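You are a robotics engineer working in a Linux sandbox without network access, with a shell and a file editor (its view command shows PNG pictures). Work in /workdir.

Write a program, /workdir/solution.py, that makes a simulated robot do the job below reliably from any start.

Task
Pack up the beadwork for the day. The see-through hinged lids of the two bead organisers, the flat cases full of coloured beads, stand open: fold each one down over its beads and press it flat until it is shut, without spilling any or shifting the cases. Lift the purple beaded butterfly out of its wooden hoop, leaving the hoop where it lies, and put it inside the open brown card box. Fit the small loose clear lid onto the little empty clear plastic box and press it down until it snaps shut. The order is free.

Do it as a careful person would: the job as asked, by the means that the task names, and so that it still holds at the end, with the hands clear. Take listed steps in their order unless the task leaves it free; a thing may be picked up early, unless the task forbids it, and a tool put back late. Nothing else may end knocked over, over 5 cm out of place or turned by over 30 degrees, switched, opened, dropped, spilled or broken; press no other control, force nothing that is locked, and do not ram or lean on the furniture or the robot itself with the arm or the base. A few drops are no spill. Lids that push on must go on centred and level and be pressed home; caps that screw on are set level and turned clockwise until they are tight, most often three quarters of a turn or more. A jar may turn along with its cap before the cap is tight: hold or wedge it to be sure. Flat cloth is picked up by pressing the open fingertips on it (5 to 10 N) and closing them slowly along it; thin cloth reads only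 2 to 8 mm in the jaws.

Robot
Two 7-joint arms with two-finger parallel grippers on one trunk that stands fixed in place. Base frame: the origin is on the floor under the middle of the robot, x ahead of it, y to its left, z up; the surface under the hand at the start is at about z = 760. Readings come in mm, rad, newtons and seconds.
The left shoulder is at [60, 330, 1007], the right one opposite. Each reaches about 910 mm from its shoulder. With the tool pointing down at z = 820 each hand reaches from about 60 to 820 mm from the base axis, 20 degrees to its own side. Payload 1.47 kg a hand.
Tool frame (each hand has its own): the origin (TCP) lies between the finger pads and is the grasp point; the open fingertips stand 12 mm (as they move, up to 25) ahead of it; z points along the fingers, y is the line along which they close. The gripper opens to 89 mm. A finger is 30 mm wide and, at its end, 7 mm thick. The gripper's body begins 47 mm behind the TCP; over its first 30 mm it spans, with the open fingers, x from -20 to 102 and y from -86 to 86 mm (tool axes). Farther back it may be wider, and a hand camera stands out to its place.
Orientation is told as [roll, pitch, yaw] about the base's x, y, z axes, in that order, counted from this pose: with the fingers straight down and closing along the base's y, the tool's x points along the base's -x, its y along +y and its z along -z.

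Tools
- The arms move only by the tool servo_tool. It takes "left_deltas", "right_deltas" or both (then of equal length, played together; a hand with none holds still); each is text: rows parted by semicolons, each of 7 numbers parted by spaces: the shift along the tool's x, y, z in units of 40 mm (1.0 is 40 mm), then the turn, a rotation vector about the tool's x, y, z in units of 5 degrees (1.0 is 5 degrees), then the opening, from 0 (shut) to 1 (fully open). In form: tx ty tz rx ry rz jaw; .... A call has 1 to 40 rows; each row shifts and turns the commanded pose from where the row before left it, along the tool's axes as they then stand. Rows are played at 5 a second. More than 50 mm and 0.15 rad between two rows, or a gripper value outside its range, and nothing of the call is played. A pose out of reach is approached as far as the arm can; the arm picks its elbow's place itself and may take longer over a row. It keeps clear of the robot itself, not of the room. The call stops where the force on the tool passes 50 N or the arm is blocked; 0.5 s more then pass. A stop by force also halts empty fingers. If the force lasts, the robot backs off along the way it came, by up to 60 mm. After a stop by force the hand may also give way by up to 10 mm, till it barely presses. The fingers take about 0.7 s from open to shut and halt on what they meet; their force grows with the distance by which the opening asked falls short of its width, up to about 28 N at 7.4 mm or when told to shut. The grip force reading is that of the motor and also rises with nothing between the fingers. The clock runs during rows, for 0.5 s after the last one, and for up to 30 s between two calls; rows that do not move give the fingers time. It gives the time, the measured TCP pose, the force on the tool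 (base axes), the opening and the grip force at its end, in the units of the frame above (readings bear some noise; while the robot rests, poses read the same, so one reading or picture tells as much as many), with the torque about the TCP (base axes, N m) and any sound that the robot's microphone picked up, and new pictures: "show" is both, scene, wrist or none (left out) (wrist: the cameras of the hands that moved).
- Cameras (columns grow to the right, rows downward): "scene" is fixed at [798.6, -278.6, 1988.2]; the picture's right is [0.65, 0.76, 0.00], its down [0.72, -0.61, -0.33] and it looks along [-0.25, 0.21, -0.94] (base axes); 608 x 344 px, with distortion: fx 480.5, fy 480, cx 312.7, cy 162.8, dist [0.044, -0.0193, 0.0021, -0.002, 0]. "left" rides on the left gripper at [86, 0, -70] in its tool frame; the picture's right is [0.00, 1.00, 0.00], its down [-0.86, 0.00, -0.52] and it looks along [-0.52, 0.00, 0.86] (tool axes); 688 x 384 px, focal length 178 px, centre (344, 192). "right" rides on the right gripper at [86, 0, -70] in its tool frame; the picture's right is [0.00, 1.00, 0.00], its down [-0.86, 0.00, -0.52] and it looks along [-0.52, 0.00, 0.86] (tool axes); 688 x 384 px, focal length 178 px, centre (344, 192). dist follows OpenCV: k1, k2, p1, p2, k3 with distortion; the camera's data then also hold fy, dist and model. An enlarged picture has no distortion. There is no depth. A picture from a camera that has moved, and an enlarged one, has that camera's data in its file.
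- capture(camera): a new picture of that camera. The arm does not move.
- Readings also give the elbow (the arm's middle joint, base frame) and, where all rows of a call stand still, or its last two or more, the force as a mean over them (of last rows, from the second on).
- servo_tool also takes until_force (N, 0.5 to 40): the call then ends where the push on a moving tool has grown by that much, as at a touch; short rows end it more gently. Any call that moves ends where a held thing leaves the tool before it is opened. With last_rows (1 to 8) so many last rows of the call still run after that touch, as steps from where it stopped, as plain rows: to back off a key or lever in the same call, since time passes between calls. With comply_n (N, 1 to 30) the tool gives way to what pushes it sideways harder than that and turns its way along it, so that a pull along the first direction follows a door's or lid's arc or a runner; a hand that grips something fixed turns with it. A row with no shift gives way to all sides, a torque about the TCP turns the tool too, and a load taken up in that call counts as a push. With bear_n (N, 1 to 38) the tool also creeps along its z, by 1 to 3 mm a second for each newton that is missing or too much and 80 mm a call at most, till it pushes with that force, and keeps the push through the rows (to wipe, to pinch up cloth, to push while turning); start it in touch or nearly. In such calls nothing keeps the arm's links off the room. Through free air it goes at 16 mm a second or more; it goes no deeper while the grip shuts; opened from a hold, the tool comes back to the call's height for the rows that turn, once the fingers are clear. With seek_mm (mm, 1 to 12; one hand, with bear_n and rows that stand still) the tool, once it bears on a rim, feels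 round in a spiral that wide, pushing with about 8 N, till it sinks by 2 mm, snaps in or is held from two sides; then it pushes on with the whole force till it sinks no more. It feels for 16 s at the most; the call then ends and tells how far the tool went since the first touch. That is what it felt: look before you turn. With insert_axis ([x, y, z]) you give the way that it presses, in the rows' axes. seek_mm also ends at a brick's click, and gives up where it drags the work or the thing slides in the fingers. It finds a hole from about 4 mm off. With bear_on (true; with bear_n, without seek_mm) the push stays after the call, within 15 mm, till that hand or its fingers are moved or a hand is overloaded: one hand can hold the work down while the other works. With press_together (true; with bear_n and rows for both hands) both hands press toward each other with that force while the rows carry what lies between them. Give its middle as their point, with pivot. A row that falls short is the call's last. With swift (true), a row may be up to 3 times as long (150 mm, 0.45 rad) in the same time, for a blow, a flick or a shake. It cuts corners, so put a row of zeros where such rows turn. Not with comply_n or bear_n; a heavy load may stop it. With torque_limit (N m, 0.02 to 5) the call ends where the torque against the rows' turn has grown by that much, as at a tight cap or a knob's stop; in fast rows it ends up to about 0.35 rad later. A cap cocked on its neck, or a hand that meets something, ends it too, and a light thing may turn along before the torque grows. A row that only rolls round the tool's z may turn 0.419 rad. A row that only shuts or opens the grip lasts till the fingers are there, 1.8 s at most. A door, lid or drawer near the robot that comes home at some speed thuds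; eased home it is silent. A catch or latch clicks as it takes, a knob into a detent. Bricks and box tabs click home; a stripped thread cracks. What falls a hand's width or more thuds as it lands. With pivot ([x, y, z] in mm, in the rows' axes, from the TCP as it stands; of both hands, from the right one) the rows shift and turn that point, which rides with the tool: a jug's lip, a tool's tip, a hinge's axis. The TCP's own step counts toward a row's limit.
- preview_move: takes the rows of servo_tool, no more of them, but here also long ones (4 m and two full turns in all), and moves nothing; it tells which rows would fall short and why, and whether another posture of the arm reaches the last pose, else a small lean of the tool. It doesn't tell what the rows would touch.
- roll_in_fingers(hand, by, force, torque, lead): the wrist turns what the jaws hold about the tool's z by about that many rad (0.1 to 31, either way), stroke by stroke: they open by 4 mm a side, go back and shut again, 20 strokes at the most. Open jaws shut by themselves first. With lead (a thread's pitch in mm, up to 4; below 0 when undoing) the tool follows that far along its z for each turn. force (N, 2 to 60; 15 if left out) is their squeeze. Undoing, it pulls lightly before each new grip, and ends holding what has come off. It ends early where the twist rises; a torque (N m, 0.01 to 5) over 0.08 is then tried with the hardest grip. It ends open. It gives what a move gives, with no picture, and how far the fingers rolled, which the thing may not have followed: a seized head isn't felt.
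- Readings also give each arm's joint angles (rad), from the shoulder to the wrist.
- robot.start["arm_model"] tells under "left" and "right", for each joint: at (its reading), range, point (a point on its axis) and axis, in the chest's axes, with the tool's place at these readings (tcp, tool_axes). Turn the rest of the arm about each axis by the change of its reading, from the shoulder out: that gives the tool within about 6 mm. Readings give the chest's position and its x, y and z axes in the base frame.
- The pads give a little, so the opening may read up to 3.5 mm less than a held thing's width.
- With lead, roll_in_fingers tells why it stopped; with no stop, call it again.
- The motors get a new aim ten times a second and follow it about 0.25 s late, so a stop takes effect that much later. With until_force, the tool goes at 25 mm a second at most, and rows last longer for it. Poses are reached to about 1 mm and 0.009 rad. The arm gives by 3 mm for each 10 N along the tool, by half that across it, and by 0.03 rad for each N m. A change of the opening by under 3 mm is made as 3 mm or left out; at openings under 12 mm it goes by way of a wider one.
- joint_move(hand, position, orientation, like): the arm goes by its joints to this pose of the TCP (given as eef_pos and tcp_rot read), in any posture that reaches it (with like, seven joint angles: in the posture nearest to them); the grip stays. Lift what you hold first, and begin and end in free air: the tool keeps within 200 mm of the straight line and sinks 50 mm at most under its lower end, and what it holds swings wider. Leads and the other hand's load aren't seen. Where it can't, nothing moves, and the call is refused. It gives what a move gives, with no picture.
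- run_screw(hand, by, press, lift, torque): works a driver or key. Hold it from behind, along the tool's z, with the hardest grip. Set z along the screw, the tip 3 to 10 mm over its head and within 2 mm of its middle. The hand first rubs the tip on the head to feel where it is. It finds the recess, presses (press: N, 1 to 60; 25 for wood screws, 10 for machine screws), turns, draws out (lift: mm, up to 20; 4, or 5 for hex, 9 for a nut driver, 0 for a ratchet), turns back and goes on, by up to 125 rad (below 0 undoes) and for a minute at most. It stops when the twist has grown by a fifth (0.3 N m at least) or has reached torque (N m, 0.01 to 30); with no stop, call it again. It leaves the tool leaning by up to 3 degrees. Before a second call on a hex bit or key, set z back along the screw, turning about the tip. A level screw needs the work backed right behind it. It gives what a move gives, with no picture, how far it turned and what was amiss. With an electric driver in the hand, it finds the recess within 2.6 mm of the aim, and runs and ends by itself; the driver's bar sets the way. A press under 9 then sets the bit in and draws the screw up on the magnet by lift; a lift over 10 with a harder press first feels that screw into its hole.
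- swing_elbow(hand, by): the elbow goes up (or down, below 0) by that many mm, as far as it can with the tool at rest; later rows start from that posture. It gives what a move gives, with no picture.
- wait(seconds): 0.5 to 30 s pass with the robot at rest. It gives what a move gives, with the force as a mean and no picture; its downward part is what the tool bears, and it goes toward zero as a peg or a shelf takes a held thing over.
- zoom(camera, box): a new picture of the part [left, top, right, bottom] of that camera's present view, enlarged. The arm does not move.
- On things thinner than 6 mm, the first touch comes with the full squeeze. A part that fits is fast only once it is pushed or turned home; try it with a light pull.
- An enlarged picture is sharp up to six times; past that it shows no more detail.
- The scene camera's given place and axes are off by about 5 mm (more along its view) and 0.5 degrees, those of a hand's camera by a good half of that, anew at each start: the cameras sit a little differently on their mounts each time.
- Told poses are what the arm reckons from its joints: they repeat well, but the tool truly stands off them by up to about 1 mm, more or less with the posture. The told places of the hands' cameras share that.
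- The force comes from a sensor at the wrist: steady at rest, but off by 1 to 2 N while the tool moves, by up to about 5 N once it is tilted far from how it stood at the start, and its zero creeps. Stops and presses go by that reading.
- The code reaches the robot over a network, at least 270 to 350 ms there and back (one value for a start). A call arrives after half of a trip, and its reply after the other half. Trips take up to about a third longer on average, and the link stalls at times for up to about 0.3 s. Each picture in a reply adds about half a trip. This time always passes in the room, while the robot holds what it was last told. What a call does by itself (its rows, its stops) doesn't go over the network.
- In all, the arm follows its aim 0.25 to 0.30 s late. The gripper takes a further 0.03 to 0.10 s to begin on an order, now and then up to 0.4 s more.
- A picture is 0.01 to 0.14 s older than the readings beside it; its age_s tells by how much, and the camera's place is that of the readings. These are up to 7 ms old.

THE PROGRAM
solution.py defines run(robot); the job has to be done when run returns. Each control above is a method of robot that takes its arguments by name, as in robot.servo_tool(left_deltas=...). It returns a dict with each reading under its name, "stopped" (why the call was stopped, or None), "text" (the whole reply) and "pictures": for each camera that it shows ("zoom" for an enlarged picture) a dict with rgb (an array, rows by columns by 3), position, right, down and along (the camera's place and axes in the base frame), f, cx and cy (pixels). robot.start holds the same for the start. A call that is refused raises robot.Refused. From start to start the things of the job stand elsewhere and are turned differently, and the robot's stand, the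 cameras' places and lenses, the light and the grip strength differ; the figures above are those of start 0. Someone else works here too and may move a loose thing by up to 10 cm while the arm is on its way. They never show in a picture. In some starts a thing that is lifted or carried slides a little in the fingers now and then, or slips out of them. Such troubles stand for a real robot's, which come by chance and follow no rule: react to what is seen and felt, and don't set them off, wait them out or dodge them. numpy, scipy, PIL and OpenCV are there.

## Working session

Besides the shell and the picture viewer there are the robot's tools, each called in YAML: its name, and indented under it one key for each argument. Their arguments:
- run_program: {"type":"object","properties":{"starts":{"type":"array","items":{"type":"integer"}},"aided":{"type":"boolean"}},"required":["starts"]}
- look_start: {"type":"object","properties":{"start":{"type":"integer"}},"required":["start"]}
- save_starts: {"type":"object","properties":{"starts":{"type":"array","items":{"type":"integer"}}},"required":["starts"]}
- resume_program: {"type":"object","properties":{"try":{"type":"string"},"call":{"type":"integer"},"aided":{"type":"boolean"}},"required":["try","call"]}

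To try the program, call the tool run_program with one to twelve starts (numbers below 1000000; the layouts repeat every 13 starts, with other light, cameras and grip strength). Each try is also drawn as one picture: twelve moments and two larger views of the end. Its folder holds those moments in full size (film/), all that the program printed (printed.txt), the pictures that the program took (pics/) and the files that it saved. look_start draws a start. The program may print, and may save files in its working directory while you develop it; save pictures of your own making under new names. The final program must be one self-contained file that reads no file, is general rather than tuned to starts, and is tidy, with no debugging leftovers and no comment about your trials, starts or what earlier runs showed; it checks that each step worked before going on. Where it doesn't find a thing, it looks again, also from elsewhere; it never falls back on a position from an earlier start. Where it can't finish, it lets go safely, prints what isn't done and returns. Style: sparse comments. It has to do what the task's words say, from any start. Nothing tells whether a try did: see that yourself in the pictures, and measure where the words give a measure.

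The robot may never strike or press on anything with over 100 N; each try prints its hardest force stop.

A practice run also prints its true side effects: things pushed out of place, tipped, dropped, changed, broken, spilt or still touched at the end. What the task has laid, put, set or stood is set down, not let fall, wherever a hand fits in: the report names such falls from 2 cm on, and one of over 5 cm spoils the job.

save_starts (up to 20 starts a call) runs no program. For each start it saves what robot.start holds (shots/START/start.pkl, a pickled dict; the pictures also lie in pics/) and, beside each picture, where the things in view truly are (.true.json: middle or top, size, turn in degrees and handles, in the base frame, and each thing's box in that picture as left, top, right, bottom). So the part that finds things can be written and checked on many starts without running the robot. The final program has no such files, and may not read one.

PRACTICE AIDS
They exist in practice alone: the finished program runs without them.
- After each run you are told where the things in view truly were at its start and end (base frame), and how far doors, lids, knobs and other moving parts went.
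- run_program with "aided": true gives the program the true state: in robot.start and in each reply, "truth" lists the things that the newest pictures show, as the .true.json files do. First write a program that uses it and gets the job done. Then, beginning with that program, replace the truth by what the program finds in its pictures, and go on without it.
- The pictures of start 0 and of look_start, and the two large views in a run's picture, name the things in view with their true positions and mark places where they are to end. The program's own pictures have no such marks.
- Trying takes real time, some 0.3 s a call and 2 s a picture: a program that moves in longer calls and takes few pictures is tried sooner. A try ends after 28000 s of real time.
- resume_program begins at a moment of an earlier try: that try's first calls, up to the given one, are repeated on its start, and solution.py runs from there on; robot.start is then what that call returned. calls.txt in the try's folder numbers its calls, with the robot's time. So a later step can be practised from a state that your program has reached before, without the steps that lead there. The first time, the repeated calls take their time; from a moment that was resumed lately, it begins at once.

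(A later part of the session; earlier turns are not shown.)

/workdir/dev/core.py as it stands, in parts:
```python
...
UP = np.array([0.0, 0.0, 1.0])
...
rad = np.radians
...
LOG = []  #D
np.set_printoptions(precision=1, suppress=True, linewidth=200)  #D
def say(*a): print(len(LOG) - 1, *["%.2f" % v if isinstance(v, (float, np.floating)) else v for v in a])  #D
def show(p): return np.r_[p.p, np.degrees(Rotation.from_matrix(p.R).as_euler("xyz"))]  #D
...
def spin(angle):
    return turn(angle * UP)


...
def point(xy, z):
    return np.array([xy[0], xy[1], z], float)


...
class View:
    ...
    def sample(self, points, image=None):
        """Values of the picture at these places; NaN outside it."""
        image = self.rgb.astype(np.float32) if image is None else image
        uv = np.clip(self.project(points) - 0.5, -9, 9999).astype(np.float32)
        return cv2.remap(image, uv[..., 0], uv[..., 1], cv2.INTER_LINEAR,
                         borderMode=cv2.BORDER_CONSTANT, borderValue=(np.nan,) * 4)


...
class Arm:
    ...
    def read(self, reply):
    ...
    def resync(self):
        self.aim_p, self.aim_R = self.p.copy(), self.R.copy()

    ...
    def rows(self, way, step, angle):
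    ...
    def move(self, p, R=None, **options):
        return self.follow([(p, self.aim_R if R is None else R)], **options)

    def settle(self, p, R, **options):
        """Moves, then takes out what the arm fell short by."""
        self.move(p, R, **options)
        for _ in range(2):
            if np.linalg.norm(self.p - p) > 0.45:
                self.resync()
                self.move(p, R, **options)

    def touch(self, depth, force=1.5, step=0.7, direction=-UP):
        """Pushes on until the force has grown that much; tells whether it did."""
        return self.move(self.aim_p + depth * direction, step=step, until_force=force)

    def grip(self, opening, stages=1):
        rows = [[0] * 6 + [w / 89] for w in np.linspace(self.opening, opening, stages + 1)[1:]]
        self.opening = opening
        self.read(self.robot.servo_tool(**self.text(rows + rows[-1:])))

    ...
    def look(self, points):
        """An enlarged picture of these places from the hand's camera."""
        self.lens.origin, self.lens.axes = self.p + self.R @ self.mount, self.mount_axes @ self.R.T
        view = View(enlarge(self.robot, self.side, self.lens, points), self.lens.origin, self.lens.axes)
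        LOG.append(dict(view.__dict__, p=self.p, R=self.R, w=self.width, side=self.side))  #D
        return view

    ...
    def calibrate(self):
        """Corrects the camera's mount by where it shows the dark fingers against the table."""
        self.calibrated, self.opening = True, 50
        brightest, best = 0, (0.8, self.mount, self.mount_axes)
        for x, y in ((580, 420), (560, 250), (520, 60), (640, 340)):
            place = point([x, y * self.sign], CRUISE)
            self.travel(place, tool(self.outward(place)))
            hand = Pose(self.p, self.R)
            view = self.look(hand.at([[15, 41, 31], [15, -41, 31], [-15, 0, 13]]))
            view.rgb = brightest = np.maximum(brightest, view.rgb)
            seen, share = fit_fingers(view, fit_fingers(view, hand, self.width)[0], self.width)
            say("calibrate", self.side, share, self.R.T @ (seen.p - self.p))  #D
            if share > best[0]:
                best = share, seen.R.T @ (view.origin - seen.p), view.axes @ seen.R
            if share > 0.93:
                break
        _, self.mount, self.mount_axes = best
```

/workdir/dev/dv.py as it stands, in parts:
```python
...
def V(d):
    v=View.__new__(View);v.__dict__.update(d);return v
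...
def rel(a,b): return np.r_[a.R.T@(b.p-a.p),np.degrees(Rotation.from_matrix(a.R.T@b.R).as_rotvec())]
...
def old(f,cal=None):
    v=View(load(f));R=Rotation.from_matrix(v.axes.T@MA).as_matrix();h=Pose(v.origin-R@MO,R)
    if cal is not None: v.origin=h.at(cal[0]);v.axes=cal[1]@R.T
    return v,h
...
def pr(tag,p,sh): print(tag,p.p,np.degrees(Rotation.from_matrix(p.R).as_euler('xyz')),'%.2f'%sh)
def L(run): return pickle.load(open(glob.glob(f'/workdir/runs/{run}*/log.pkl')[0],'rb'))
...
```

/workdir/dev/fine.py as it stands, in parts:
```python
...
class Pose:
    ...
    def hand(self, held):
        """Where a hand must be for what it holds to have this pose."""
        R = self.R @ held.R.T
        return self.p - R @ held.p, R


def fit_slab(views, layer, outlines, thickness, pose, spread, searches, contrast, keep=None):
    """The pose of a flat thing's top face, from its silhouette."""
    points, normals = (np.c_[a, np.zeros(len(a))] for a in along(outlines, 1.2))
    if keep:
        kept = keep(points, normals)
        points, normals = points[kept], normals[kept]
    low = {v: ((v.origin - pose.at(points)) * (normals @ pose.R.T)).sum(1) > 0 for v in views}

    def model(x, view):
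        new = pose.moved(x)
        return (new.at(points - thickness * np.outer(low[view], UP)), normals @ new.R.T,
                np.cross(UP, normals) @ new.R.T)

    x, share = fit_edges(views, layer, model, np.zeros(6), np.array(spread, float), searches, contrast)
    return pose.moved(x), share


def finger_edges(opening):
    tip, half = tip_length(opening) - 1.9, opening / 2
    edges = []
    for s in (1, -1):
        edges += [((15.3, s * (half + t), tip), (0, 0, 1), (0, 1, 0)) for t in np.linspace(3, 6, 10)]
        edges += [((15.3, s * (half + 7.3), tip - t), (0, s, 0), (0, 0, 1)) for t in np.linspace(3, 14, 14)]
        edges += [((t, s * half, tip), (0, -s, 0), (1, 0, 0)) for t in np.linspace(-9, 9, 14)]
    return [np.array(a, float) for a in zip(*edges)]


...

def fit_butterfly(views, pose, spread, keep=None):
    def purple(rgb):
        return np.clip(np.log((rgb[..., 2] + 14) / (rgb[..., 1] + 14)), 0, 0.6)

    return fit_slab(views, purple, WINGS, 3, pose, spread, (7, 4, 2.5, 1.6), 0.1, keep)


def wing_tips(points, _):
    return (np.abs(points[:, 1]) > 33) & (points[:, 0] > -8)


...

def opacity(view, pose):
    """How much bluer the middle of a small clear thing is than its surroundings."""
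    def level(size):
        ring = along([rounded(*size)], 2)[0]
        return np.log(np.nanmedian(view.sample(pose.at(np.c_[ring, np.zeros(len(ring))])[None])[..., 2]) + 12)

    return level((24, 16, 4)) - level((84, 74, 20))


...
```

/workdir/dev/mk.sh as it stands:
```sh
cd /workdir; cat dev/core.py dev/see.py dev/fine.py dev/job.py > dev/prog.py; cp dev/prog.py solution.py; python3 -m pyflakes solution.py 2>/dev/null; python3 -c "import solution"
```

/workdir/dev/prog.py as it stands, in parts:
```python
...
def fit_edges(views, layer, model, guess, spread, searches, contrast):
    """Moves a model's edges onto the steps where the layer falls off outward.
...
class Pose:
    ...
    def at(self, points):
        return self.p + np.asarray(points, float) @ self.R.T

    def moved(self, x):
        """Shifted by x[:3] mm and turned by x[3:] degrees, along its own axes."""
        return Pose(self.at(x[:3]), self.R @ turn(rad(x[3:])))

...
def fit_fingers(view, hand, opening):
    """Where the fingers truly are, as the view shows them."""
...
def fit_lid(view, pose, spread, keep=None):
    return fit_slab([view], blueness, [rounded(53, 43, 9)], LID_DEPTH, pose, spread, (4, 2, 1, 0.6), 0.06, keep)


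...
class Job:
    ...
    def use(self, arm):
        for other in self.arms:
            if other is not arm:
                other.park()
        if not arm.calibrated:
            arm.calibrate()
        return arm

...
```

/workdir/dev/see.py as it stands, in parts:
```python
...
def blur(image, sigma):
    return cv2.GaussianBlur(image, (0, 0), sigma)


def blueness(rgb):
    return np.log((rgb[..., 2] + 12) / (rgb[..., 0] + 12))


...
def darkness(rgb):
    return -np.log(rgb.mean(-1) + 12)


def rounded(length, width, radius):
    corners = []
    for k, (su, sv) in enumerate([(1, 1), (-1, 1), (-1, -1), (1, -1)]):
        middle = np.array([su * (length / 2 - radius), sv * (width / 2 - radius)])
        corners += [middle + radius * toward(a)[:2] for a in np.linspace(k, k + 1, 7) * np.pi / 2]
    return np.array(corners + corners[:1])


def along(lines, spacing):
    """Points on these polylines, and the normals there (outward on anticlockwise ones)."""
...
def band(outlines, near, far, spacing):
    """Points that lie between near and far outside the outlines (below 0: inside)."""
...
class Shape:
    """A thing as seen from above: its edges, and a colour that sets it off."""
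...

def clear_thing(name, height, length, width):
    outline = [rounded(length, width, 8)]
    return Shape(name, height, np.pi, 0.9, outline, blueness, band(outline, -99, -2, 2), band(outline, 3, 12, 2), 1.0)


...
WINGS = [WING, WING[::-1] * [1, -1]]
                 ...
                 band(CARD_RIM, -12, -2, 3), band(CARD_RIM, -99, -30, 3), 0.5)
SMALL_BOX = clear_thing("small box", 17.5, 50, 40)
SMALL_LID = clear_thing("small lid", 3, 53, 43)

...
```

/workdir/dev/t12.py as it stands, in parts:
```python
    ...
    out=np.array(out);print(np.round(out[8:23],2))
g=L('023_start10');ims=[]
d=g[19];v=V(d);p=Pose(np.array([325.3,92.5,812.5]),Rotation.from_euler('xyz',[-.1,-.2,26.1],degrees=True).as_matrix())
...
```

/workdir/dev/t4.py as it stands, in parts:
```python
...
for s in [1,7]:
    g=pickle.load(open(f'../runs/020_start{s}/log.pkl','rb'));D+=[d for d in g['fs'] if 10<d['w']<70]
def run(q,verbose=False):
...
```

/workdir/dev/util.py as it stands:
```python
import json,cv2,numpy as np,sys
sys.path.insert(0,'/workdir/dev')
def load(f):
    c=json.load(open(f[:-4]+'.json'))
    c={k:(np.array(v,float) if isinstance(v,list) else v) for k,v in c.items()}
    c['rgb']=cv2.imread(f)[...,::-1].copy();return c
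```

View /workdir/dev/t.png

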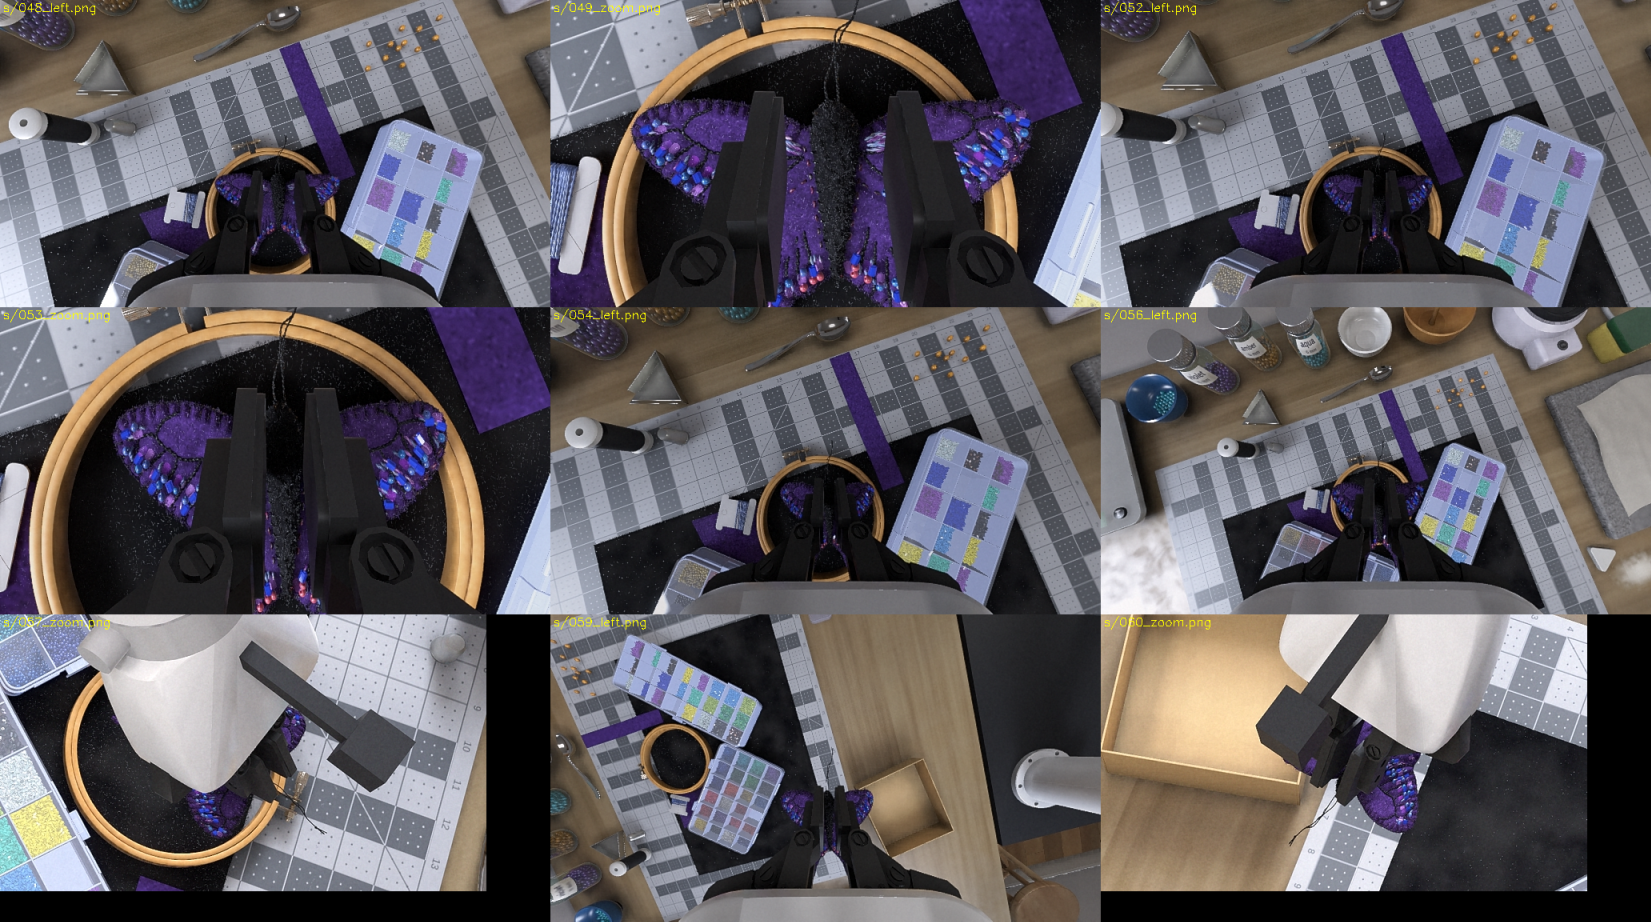

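```bash
cd /workdir/dev; cat > t13.py <<'E'
from dv import *
import matplotlib;matplotlib.use('Agg');import matplotlib.pyplot as plt
fig,ax=plt.subplots(2,4,figsize=(17,9))
for row,s in enumerate([1,7]):
    fs=sorted(glob.glob(f'../runs/020_start{s}/pics/*zoom.png'));g=pickle.load(open(f'../runs/020_start{s}/log.pkl','rb'))
    v,h=old(fs[10]);f=fit_fingers(v,fit_fingers(v,h,g['fs'][0]['w'])[0],g['fs'][0]['w'])[0];cal=f.R.T@(v.origin-f.p),v.axes@f.R
    vs=[old(f,cal)[0] for f in fs[:10]];P=g['P']
    def model(x,v):
        pts,n=along([rounded(53,43,9)],1.2);pts=pts+n*x[4]
        pose=Pose(np.array([x[0],x[1],x[2]]),spin(rad(x[3])));pts=np.c_[pts,0*pts[:,0]];n=np.c_[n,0*n[:,0]]
        k=((v.origin-Pose(P,spin(np.pi/2)).at(pts))*(n@spin(np.pi/2).T)).sum(1)<0
        return pose.at(pts[k]),n[k]@pose.R.T,np.cross(UP,n[k])@pose.R.T
    x,sh=fit_edges(vs,blueness,model,[P[0],P[1],765,90,0],np.array([3,3,3,3,1.]),(4,2,1,.8),.06);print(s,P,x,sh)
    pose=Pose(x[:3],spin(rad(x[3])))
    for n in (0,1,4,6,8):
        v=vs[n];im=blueness(blur(v.rgb.astype(np.float32),.7)).astype(np.float32);lum=-darkness(blur(v.rgb.astype(np.float32),.7))
        for d,half,al in [((1,0),26.5,12),((-1,0),26.5,12),((0,1),21.5,16),((0,-1),21.5,16)]:
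            o=np.arange(-7,7,.1);t=np.linspace(-al,al,20);d3=np.array([*d,0.]);e=np.cross(UP,d3)
            Q=pose.at(((half+o)[None,:,None]*d3+t[:,None,None]*e).reshape(-1,3)).reshape(20,-1,3)
            c=v.origin-pose.at(half*d3);tan=(c@(pose.R@d3))/c[2]
            k=0 if tan<-.1 else 1 if tan>.15 else None
            if k is not None:
                ax[row,k].plot(o,np.nanmean(v.sample(Q,im),0),label='%.2f'%tan);ax[row,2+k].plot(o,np.nanmean(v.sample(Q,lum),0))
for a in ax.ravel(): a.grid();a.legend()
plt.tight_layout();plt.savefig('t.png',dpi=90)
g=L('023_start10');d=g[19];v=V(d);p0=Pose(np.array([325.3,92.5,812.5]),spin(rad(26.1)))
pts,n=along(WINGS,1.2);k=(np.abs(pts[:,1])>38)&(pts[:,0]>-2);pts,n=pts[k],n[k]
def model(x,v):
    s=np.sign(pts[:,1]);th=rad(x[6]);w=np.abs(pts[:,1])-5;pose=p0.moved(x[:6])
    N=np.c_[n[:,0],n[:,1]*np.cos(th),-s*n[:,1]*np.sin(th)];T=np.c_[-n[:,1],n[:,0]*np.cos(th),-s*n[:,0]*np.sin(th)]
    return pose.at(np.c_[pts[:,0],s*(5+w*np.cos(th)),-w*np.sin(th)]),N@pose.R.T,T@pose.R.T
print(fit_edges([v],blueness,model,[0,0,0,0,0,0,38],np.array([2,1,1,5,5,5,10]),(7,4,2.5,1.6),.1))
E
python3 t13.py 2>&1 | grep -v "No artists"
```

```text
Traceback (most recent call last):
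  File "/workdir/dev/t13.py", line 2, in <module>
    import matplotlib;matplotlib.use('Agg');import matplotlib.pyplot as plt
    ^^^^^^^^^^^^^^^^^
ModuleNotFoundError: No module named 'matplotlib'
```

View /workdir/dev/t.png

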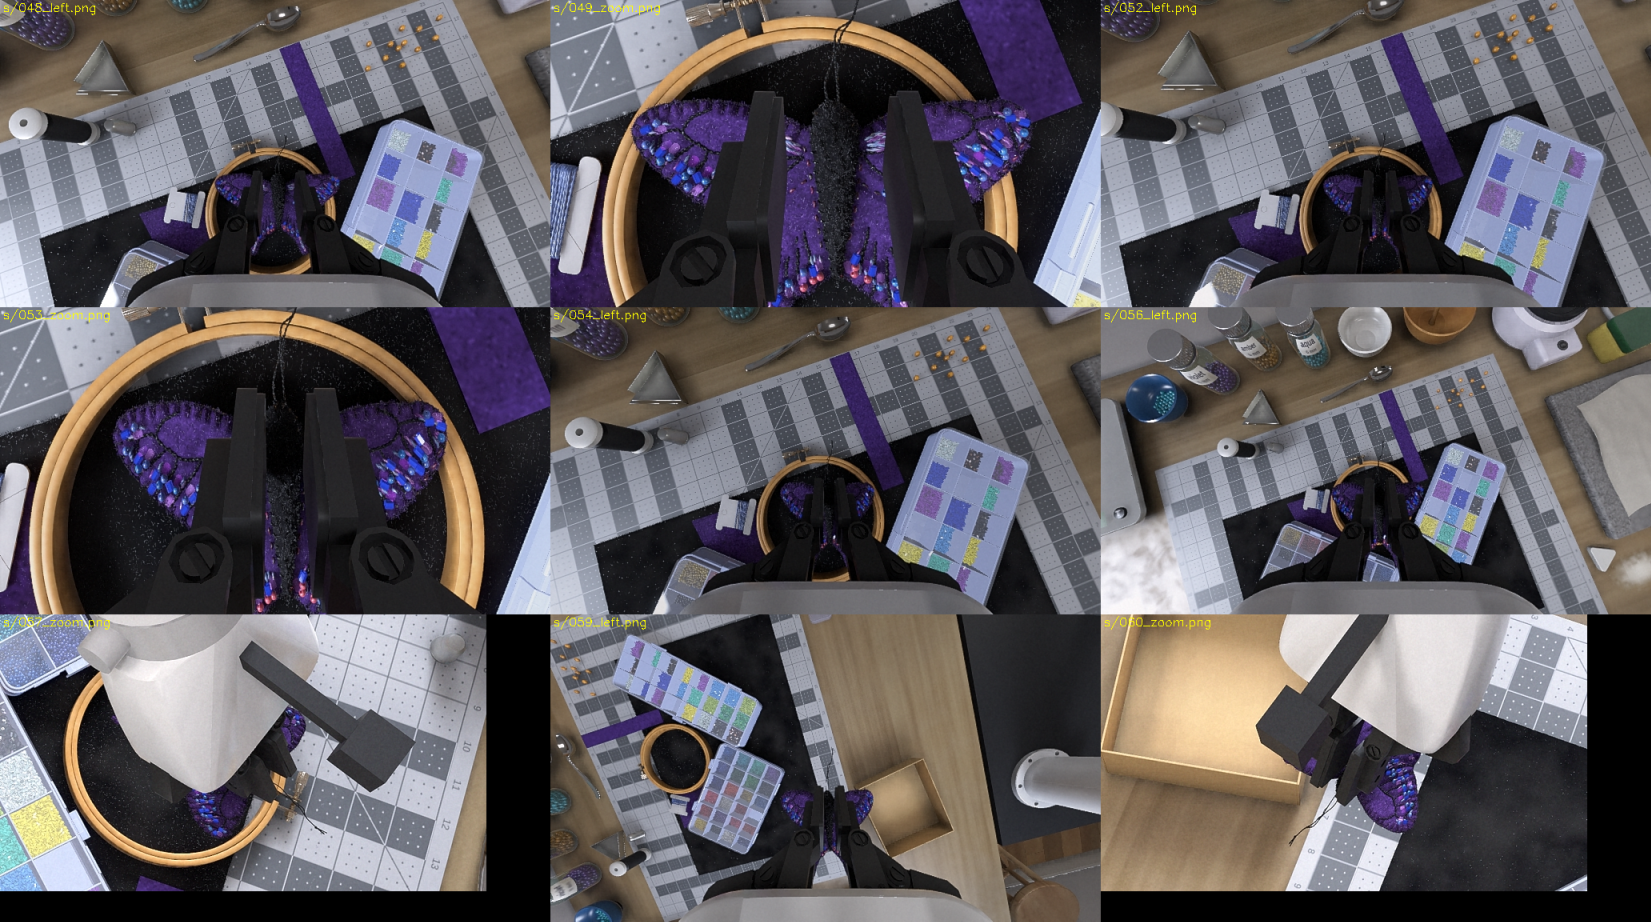

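```bash
cd /workdir/dev; python3 - <<'E'
s=open('t13.py').read()
s=s.replace("import matplotlib;matplotlib.use('Agg');import matplotlib.pyplot as plt\nfig,ax=plt.subplots(2,4,figsize=(17,9))\n","")
a=s.index("            k=0 if tan");b=s.index("g=L('023_start10')")
s=s[:a]+'''            pr_=np.nanmean(v.sample(Q,im),0);f=-gaussian_filter1d(pr_,2.5,order=1)*6.25
            pk=[(round(o[i],1),round(float(f[i]),2)) for i in range(1,len(f)-1) if f[i]>f[i-1] and f[i]>f[i+1] and f[i]>.025]
            rows.append((tan,s,d,pk))
for r in sorted(rows): print('%.2f'%r[0],r[1],r[2],' '.join('%.1f:%.2f'%p for p in r[3]))
'''+s[b:]
s=s.replace("for row,s in","rows=[]\nfor row,s in")
open('t13.py','w').write(s)
E
python3 t13.py
```

```text
1 [ 510. -220.  763.] [ 510. -220.  765.   90.    0.] 0.0
7 [ 510. -170.  763.] [ 510. -170.  765.   90.    0.] 0.0
-0.56 7 (-1, 0) 
-0.55 1 (-1, 0) 
-0.55 7 (1, 0) 
-0.55 1 (1, 0) 
-0.53 1 (0, 1) 
-0.53 7 (0, 1) 
-0.50 1 (0, -1) 
-0.50 7 (0, -1) 
-0.37 7 (0, 1) 
-0.37 1 (0, 1) 
-0.31 7 (-1, 0) 
-0.29 1 (-1, 0) 
-0.21 7 (0, 1) 
-0.21 7 (0, -1) 
-0.19 1 (0, 1) 
-0.19 1 (0, -1) 
-0.19 1 (-1, 0) 
-0.17 7 (1, 0) 
-0.16 7 (-1, 0) 
-0.14 1 (1, 0) 
-0.13 1 (-1, 0) 
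-0.12 7 (1, 0) 
-0.11 7 (-1, 0) 
-0.10 1 (1, 0) 
-0.08 1 (0, 1) 
-0.08 1 (0, -1) 
-0.07 7 (0, 1) 
-0.06 7 (0, -1) 
-0.04 1 (1, 0) 
-0.02 7 (1, 0) 
0.18 7 (0, -1) 
0.18 1 (0, -1) 
0.21 7 (-1, 0) 
0.22 1 (-1, 0) 
0.22 7 (1, 0) 
0.22 1 (1, 0) 
0.22 7 (0, 1) 
0.24 1 (0, 1) 
0.25 7 (0, -1) 
0.26 1 (0, -1) 
(array([-0.17, -0.46,  0.08,  0.49, 12.1 , -1.74, 37.47]), np.float64(0.9285714285714286))
```

```bash
cd /workdir/dev; cat > t14.py <<'E'
from dv import *
rows=[]
for s,cv,idx,P in [(2,0,[44,52,54],(430,-110)),(10,4,[24,25,28,29],(430,-210)),(3,4,[32,33],(480,-210))]:
    fs=sorted(glob.glob(f'../runs/023_start{s}/pics/*zoom.png'));g=L(f'023_start{s}')
    v,h=old(fs[cv]);w=g[cv]['w'];f=fit_fingers(v,fit_fingers(v,h,w)[0],w)[0];cal=f.R.T@(v.origin-f.p),v.axes@f.R
    print(g[cv]['side'],g[idx[0]]['side'])
    pose=Pose(point(P,765),spin(np.pi/2))
    for n in idx:
        v=old(fs[n],cal)[0];im=blueness(blur(v.rgb.astype(np.float32),.7)).astype(np.float32);o_=[]
        for d,half,al in [((1,0),26.5,12),((-1,0),26.5,12),((0,1),21.5,16),((0,-1),21.5,16)]:
            o=np.arange(-7,7,.1);t=np.linspace(-al,al,20);d3=np.array([*d,0.]);e=np.cross(UP,d3)
            Q=pose.at(((half+o)[None,:,None]*d3+t[:,None,None]*e).reshape(-1,3)).reshape(20,-1,3)
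            c=v.origin-pose.at(half*d3);tan=(c@(pose.R@d3))/c[2]
            pr_=np.nanmean(v.sample(Q,im),0);f=-gaussian_filter1d(pr_,2.5,order=1)*6.25
            pk=[(round(o[i],1),round(float(f[i]),2)) for i in range(1,len(f)-1) if f[i]>f[i-1] and f[i]>f[i+1] and f[i]>.025]
            o_.append('tan %.2f: '%tan+' '.join('%.1f:%.2f'%p for p in pk))
        print(s,n,' | '.join(o_))
        for far in (0,1):
            kp=(lambda p,n_:((v.origin-pose.at(p))*(n_@pose.R.T)).sum(1)<0) if far else None
            pr('   far%d'%far,*fit_lid(v,pose,[3,3,.3,.3,.3,3],kp))
E
python3 t14.py
```

```text
right right
2 44 tan 0.10: -4.5:0.03 1.4:0.14 | tan -0.33: -0.6:0.16 | tan -0.43: 1.1:0.12 | tan 0.23: -0.9:0.14
   far0 [ 429.08 -109.1   765.39] [-0.07  0.1  89.78] 0.70
   far1 [ 428.94 -109.32  765.03] [-0.06  0.01 90.03] 0.94
2 52 tan 0.11: -4.4:0.03 1.5:0.13 | tan -0.35: -0.8:0.13 | tan -0.42: 0.8:0.11 | tan 0.23: -0.8:0.13
   far0 [ 429.2  -109.08  765.09] [-0.08  0.04 89.96] 0.69
   far1 [ 429.18 -109.1   765.04] [-0.07  0.04 90.09] 0.97
2 54 tan 0.46: -4.6:0.05 -0.3:0.07 3.1:0.17 | tan -0.86: -0.4:0.19 | tan -0.12: -4.7:0.04 0.7:0.15 | tan -0.20: -2.3:0.04 -0.4:0.18
   far0 [ 429.46 -108.93  765.58] [-0.01  0.17 89.96] 0.95
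   far1 [ 429.46 -109.07  765.55] [-0.03 -0.04 90.  ] 0.97
left left
10 24 tan -0.44: -4.9:0.03 0.8:0.12 | tan 0.20: -0.8:0.11 | tan -0.31: 0.7:0.13 | tan 0.12: -0.9:0.12
   far0 [ 428.51 -208.12  764.97] [-0.03  0.03 89.83] 0.49
   far1 [ 429.32 -209.21  764.92] [ 0.01 -0.01 90.11] 1.00
10 25 tan -0.88: -5.4:0.03 -0.9:0.04 0.6:0.06 | tan 0.48: -1.0:0.07 -0.1:0.07 | tan -0.19: -4.6:0.03 -1.0:0.04 0.6:0.12 | tan -0.14: -1.8:0.05 -0.3:0.11
   far0 [ 429.54 -207.77  765.51] [ 0.01  0.1  89.9 ] 0.63
   far1 [ 429.54 -209.9   765.45] [-0.01  0.06 89.91] 0.96
10 28 tan -0.45: -4.8:0.03 0.8:0.11 | tan 0.20: -0.8:0.11 | tan -0.34: 0.7:0.13 | tan 0.15: -0.9:0.12
   far0 [ 428.35 -208.15  764.97] [-0.02  0.03 89.93] 0.49
   far1 [ 429.29 -209.22  764.97] [-0.03 -0.01 90.05] 1.00
10 29 tan -0.89: -5.6:0.03 -1.3:0.04 0.4:0.06 | tan 0.48: -5.5:0.03 -0.9:0.07 -0.0:0.07 | tan -0.19: -4.8:0.03 -1.3:0.04 0.4:0.12 | tan -0.14: -1.7:0.05 -0.2:0.11
   far0 [ 429.73 -207.87  765.39] [ 0.02  0.09 89.96] 0.62
   far1 [ 429.73 -210.07  765.35] [ 0.06  0.06 89.94] 0.89
left left
3 32 tan -0.45: -6.1:0.03 -0.5:0.12 | tan 0.21: 0.5:0.11 | tan -0.30: 1.2:0.14 | tan 0.10: -1.3:0.12
   far0 [ 478.17 -209.4   764.75] [-0.1   0.01 90.08] 0.49
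   far1 [ 478.81 -210.49  764.99] [-0.04  0.05 89.93] 1.00
3 33 tan -0.86: -6.4:0.03 -2.1:0.04 -0.7:0.07 | tan 0.44: -4.8:0.03 -0.2:0.06 0.8:0.09 | tan -0.16: -4.3:0.03 -0.7:0.05 0.9:0.13 | tan -0.18: -2.5:0.04 -0.7:0.13
   far0 [ 479.15 -208.85  765.33] [-0.01  0.1  89.99] 0.66
   far1 [ 479.16 -211.01  765.3 ] [ 0.02  0.08 90.  ] 1.00
```

```bash
cd /workdir/dev; python3 - <<'E'
s=open('core.py').read()
s=s.replace('''def say(*a): print(len(LOG) - 1, *["%.2f" % v if isinstance(v, (float, np.floating)) else v for v in a])  #D''',
'''DBG = []  #D
def say(*a): DBG.append(" ".join(str(v) for v in [len(LOG) - 1, *["%.2f" % v if isinstance(v, (float, np.floating)) else v for v in a]]))  #D''')
s=s.replace('''        """Moves, then takes out what the arm fell short by."""
        self.move(p, R, **options)
        for _ in range(2):
            if np.linalg.norm(self.p - p) > 0.45:
                self.resync()
                self.move(p, R, **options)
''','''        """Moves, then takes out what the arm fell short by."""
        for _ in range(3):
            self.move(p, R, **options)
            self.rest()
            self.aim_p = self.p.copy()
            if np.linalg.norm(self.p - p) < 0.45:
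                return

    def rest(self):
        for _ in range(4):
            before = self.p
            self.read(self.robot.wait(seconds=0.5))
            if np.linalg.norm(self.p - before) < 0.4:
                return
''')
s=s.replace('''        self.lens.origin, self.lens.axes = self.p + self.R @ self.mount''','''        self.rest()
        self.lens.origin, self.lens.axes = self.p + self.R @ self.mount''')
s=s.replace('''            hand = Pose(self.p, self.R)
            view = self.look(hand.at([[15, 41, 31], [15, -41, 31], [-15, 0, 13]]))
''','''            self.rest()
            view = self.look(Pose(self.p, self.R).at([[15, 41, 31], [15, -41, 31], [-15, 0, 13]]))
''')
s=s.replace("fit_fingers(view, fit_fingers(view, hand, self.width)[0], self.width)","fit_fingers(view, Pose(self.p, self.R), self.width)").replace("if share > 0.93:","if share > 0.85:")
open('core.py','w').write(s)

s=open('fine.py').read()
a=s.index('def wing_tips');b=s.index('def opacity')
s=s[:a]+'''def fit_rim(view, shape, pose, spread=(3, 3, 0.3, 0.1, 0.1, 3), unhidden=None):
    """The top outline of a small clear thing, by the stretches that its walls do not blur."""
    def keep(points, normals):
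        behind = ((view.origin - pose.at(points)) * (normals @ pose.R.T)).sum(1) < 0
        return behind & unhidden(points) if unhidden else behind

    return fit_slab([view], blueness, shape.outline, 0, pose, spread, (4, 2, 1, 0.6), 0.06, keep)


'''+s[b:]
s=s.replace("def fit_butterfly(views, pose, spread, keep=None):","def fit_butterfly(views, pose, spread):").replace("(7, 4, 2.5, 1.6), 0.1, keep)","(7, 4, 2.5, 1.6), 0.1)")
open('fine.py','w').write(s)

s=open('see.py').read()
a=s.index('def clear_thing');b=s.index('WING = ')
s=s[:a]+'''def clear_thing(name, height, *size):
    outline = [rounded(*size)]
    shape = Shape(name, height, np.pi, 0.9, outline, blueness, band(outline, -99, -2, 2), band(outline, 3, 12, 2), 1.0)
    shape.outline = outline
    return shape


'''+s[b:]
s=s.replace('"small box", 17.5, 50, 40','"small box", 17.6, 50.4, 40.4, 7.5').replace('"small lid", 3, 53, 43','"small lid", 5, 53, 43, 9')
open('see.py','w').write(s)
E
sh mk.sh; cat > t15.py <<'E'
from dv import *
blue=lambda rgb:np.log(rgb[...,2]+12)
for s,cv,idx,P,a in [(2,0,[55],(336,-181),-19),(3,4,[27,34],(288,-244),39),(10,4,[23,27,31],(212,-161),104)]:
    fs=sorted(glob.glob(f'../runs/023_start{s}/pics/*zoom.png'));g=L(f'023_start{s}')
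    for n in idx:
        cv=[i for i in range(10) if g[i]['side']==g[n]['side']][0]
        v,h=old(fs[cv]);w=g[cv]['w'];f=fit_fingers(v,h,w)[0];cal=f.R.T@(v.origin-f.p),v.axes@f.R
        v=old(fs[n],cal)[0];pose=Pose(point(P,777.6),spin(rad(a)))
        pr((s,n),*fit_rim(v,SMALL_BOX,pose));pr('  free',*fit_rim(v,SMALL_BOX,pose,(3,3,5,.1,.1,3)))
        kp=lambda p,n_:((v.origin-pose.at(p))*(n_@pose.R.T)).sum(1)<0
        pr('  blue',*fit_slab([v],blue,SMALL_BOX.outline,0,pose,(3,3,.3,.1,.1,3),(4,2,1,.6),.1,kp))
        pr('  blue free',*fit_slab([v],blue,SMALL_BOX.outline,0,pose,(3,3,5,.1,.1,3),(4,2,1,.6),.1,kp))
        pr('  lin free',*fit_slab([v],lambda r:r[...,2]/150,SMALL_BOX.outline,0,pose,(3,3,5,.1,.1,3),(4,2,1,.6),.1,kp))
E
python3 t15.py
```

```text
(2, 55) [ 334.38 -180.38  777.73] [  0.01   0.01 -18.88] 0.57
  free [ 336.83 -180.42  781.5 ] [ -0.    -0.   -18.99] 0.90
  blue [ 335.04 -180.14  778.13] [  0.01   0.   -18.94] 0.65
  blue free [ 336.2  -180.2   779.93] [  0.    -0.   -18.92] 0.97
  lin free [ 335.84 -180.07  779.07] [  0.    -0.01 -18.91] 1.00
(3, 27) [ 286.78 -243.57  777.69] [-0.    0.01 39.09] 0.88
  free [ 286.88 -244.4   779.23] [-0.01  0.   39.19] 0.96
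  blue [ 286.73 -243.86  777.66] [-0.    0.01 39.19] 0.98
  blue free [ 286.76 -244.04  777.99] [-0.01  0.   39.2 ] 0.99
  lin free [ 286.72 -243.91  777.54] [-0.01  0.   39.22] 1.00
(3, 34) [ 287.06 -243.5   777.62] [-0.01  0.   39.31] 0.39
  free [ 285.83 -245.28  780.78] [ 0.01 -0.   39.31] 0.70
  blue [ 287.04 -244.18  778.47] [ 0.    0.   39.33] 0.99
  blue free [ 286.66 -244.55  779.31] [-0.    0.01 39.22] 0.97
  lin free [ 286.8  -244.42  778.97] [ 0.    0.01 39.22] 0.97
(10, 23) [ 210.49 -159.87  777.64] [ -0.    -0.   104.51] 0.62
  free [ 211.9  -163.08  784.39] [  0.01  -0.   104.14] 0.93
  blue [ 211.09 -160.12  777.91] [ -0.    -0.   104.03] 0.70
  blue free [ 211.65 -161.43  780.63] [  0.     0.   104.13] 1.00
  lin free [ 211.57 -161.01  779.55] [  0.     0.   104.16] 1.00
(10, 27) [ 211.94 -159.49  777.63] [  0.01  -0.   104.21] 0.54
  free [ 212.52 -163.56  785.32] [  0.01  -0.   104.12] 0.88
  blue [ 211.22 -159.98  777.76] [ -0.    -0.   104.22] 0.65
  blue free [ 212.13 -161.83  781.48] [  0.     0.   104.19] 0.99
  lin free [ 211.95 -161.08  779.8 ] [ -0.     0.   104.25] 1.00
(10, 31) [ 211.64 -159.43  777.62] [  0.01  -0.   104.16] 0.52
  free [ 212.21 -163.49  785.33] [  0.01  -0.   104.18] 0.88
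  blue [ 211.01 -159.95  777.86] [ -0.    -0.   104.33] 0.68
  blue free [ 211.81 -161.7   781.38] [  0.01   0.   104.25] 0.99
  lin free [ 211.65 -160.97  779.73] [  0.     0.   104.24] 1.00
```

```bash
cd /workdir/dev; python3 - <<'E'
s=open('fine.py').read()
a=s.index('def fit_slab');b=s.index('def finger_edges')
s=s[:a]+'''def fit_flat(views, layer, outlines, pose, spread, searches, contrast, keep=None):
    """The pose of a flat thing from its outline, which blur may swell a little."""
    points, normals = (np.c_[a, np.zeros(len(a))] for a in along(outlines, 1.2))
    if keep:
        kept = keep(points, normals)
        points, normals = points[kept], normals[kept]

    def model(x, _):
        new = pose.moved(x[:6])
        return new.at(points + x[6] * normals), normals @ new.R.T, np.cross(UP, normals) @ new.R.T

    x, share = fit_edges(views, layer, model, np.zeros(7), np.r_[spread, 0.3], searches, contrast)
    return pose.moved(x[:6]), share


'''+s[b:]
s=s.replace("fit_slab(views, purple, WINGS, 3, pose,","fit_flat(views, purple, WINGS, pose,").replace("fit_slab([view], blueness, shape.outline, 0, pose,","fit_flat([view], blueness, shape.outline, pose,")
open('fine.py','w').write(s)
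E
sh mk.sh; cat > t15.py <<'E'
from dv import *
LY={'blueness':blueness,'B':lambda r:r[...,2]/150,'B-R':lambda r:(r[...,2]-r[...,0])/130,'B-.6R':lambda r:(r[...,2]-.6*r[...,0])/130}
for sh,s,idx,P,a in [(SMALL_BOX,2,[55],(336,-181),-19),(SMALL_BOX,3,[27,34],(288,-244),39),(SMALL_BOX,10,[23,27],(212,-161),104),(SMALL_LID,2,[44,54],(430,-110),90),(SMALL_LID,10,[24,25],(430,-210),90),(SMALL_LID,3,[32,33],(480,-210),90)]:
    fs=sorted(glob.glob(f'../runs/023_start{s}/pics/*zoom.png'));g=L(f'023_start{s}')
    for n in idx:
        cv=[i for i in range(10) if g[i]['side']==g[n]['side']][0]
        v,h=old(fs[cv]);w=g[cv]['w'];f=fit_fingers(v,h,w)[0];cal=f.R.T@(v.origin-f.p),v.axes@f.R
        v=old(fs[n],cal)[0];pose=Pose(point(P,760+sh.height),spin(rad(a)))
        kp=lambda p,n_:((v.origin-pose.at(p))*(n_@pose.R.T)).sum(1)<0
        o=[]
        for k,ly in LY.items():
            p,q=fit_flat([v],ly,sh.outline,pose,(3,3,.2,.1,.1,3),(4,2,1,.6),.06,kp);r=rel(pose,p);o.append('%s %5.1f %5.1f %4.1f %4.1f %.2f'%(k,*r[[0,1,2,5]],q))
        print(sh.name[6:],s,n,' | '.join(o))
for s,idx,P in [(3,(13,14),(833.5,-31.5)),(3,(17,18),(833.5,-31.5)),(3,(21,22),(833.5,-31.5)),(10,(10,11),(783.5,-31.5)),(10,(15,16),(783.5,-31.5)),(2,(16,17),(783.5,68.5))]:
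    fs=sorted(glob.glob(f'../runs/023_start{s}/pics/*zoom.png'));g=L(f'023_start{s}');n=idx[0]
    cv=[i for i in range(10) if g[i]['side']==g[n]['side']][0]
    v,h=old(fs[cv]);w=g[cv]['w'];f=fit_fingers(v,h,w)[0];cal=f.R.T@(v.origin-f.p),v.axes@f.R
    pr(s,*fit_butterfly([old(fs[n],cal)[0] for n in idx],Pose(point(P,776),spin(rad(-19))),[5,5,10,10,15,5]))
E
python3 t15.py
```

```text
box 2 55 blueness  -1.2   0.7  0.0  0.0 1.00 | B  -1.1   0.8 -0.0  0.1 1.00 | B-R  -1.2   0.8 -0.0  0.1 1.00 | B-.6R  -1.1   0.8 -0.0  0.1 1.00
box 3 27 blueness  -0.9   0.9  0.0  0.2 1.00 | B  -1.0   0.8 -0.0  0.2 1.00 | B-R  -0.9   0.9 -0.0  0.2 1.00 | B-.6R  -1.0   0.8 -0.0  0.2 1.00
box 3 34 blueness  -0.8   0.4  0.0  0.3 0.72 | B  -0.6   0.5 -0.0  0.2 1.00 | B-R  -0.6   0.5 -0.0  0.3 1.00 | B-.6R  -0.6   0.5 -0.0  0.3 1.00
box 10 23 blueness   0.8   0.6  0.0  0.2 0.98 | B   0.9   0.4 -0.0  0.2 1.00 | B-R   0.9   0.4  0.0  0.2 1.00 | B-.6R   0.9   0.4 -0.0  0.2 1.00
box 10 27 blueness   0.8   0.4  0.0  0.2 0.87 | B   0.9   0.2 -0.0  0.2 1.00 | B-R   0.9   0.2  0.0  0.3 1.00 | B-.6R   0.9   0.1 -0.0  0.2 1.00
lid 2 44 blueness   1.0   0.9  0.0 -0.0 0.97 | B   1.1   0.9 -0.0 -0.0 0.97 | B-R   1.1   0.8 -0.0 -0.0 0.97 | B-.6R   1.1   0.8 -0.0 -0.0 0.97
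lid 2 54 blueness   0.6   0.6 -0.0 -0.1 0.99 | B   0.1   0.1 -0.0 -0.2 0.85 | B-R   0.8   0.6 -0.0 -0.1 0.97 | B-.6R   0.7   0.6 -0.0 -0.1 0.97
lid 10 24 blueness   0.8   0.6 -0.0  0.1 1.00 | B   1.1   0.6 -0.0  0.2 0.91 | B-R   0.8   0.6 -0.0  0.0 1.00 | B-.6R   0.9   0.6 -0.0  0.1 0.96
lid 10 25 blueness   0.4   0.4 -0.0 -0.0 0.97 | B   1.6   0.5 -0.1  0.0 0.71 | B-R   0.4   0.5 -0.0 -0.0 0.99 | B-.6R   0.4   0.5 -0.0 -0.0 0.94
lid 3 32 blueness  -0.6   1.2 -0.0 -0.1 1.00 | B  -0.5   1.0 -0.0  0.0 0.92 | B-R  -0.7   1.1 -0.0 -0.1 1.00 | B-.6R  -0.6   1.1 -0.0 -0.1 1.00
lid 3 33 blueness  -0.9   0.9 -0.0  0.0 1.00 | B   0.1   1.2 -0.0 -1.2 0.52 | B-R  -0.9   0.9 -0.0  0.0 1.00 | B-.6R  -0.7   0.9 -0.0 -0.0 0.97
3 [833.03 -32.57 777.11] [ -1.35  -9.67 -18.79] 0.62
3 [833.71 -33.36 778.48] [ -1.22  -8.25 -18.71] 0.63
3 [833.45 -32.61 777.21] [ -0.79  -8.21 -18.71] 0.63
10 [783.   -31.68 776.91] [ -1.2  -10.07 -19.01] 0.62
10 [782.94 -31.82 776.67] [ -1.07  -9.52 -18.95] 0.61
2 [784.    69.17 777.49] [ -0.53  -8.1  -18.97] 0.59
```

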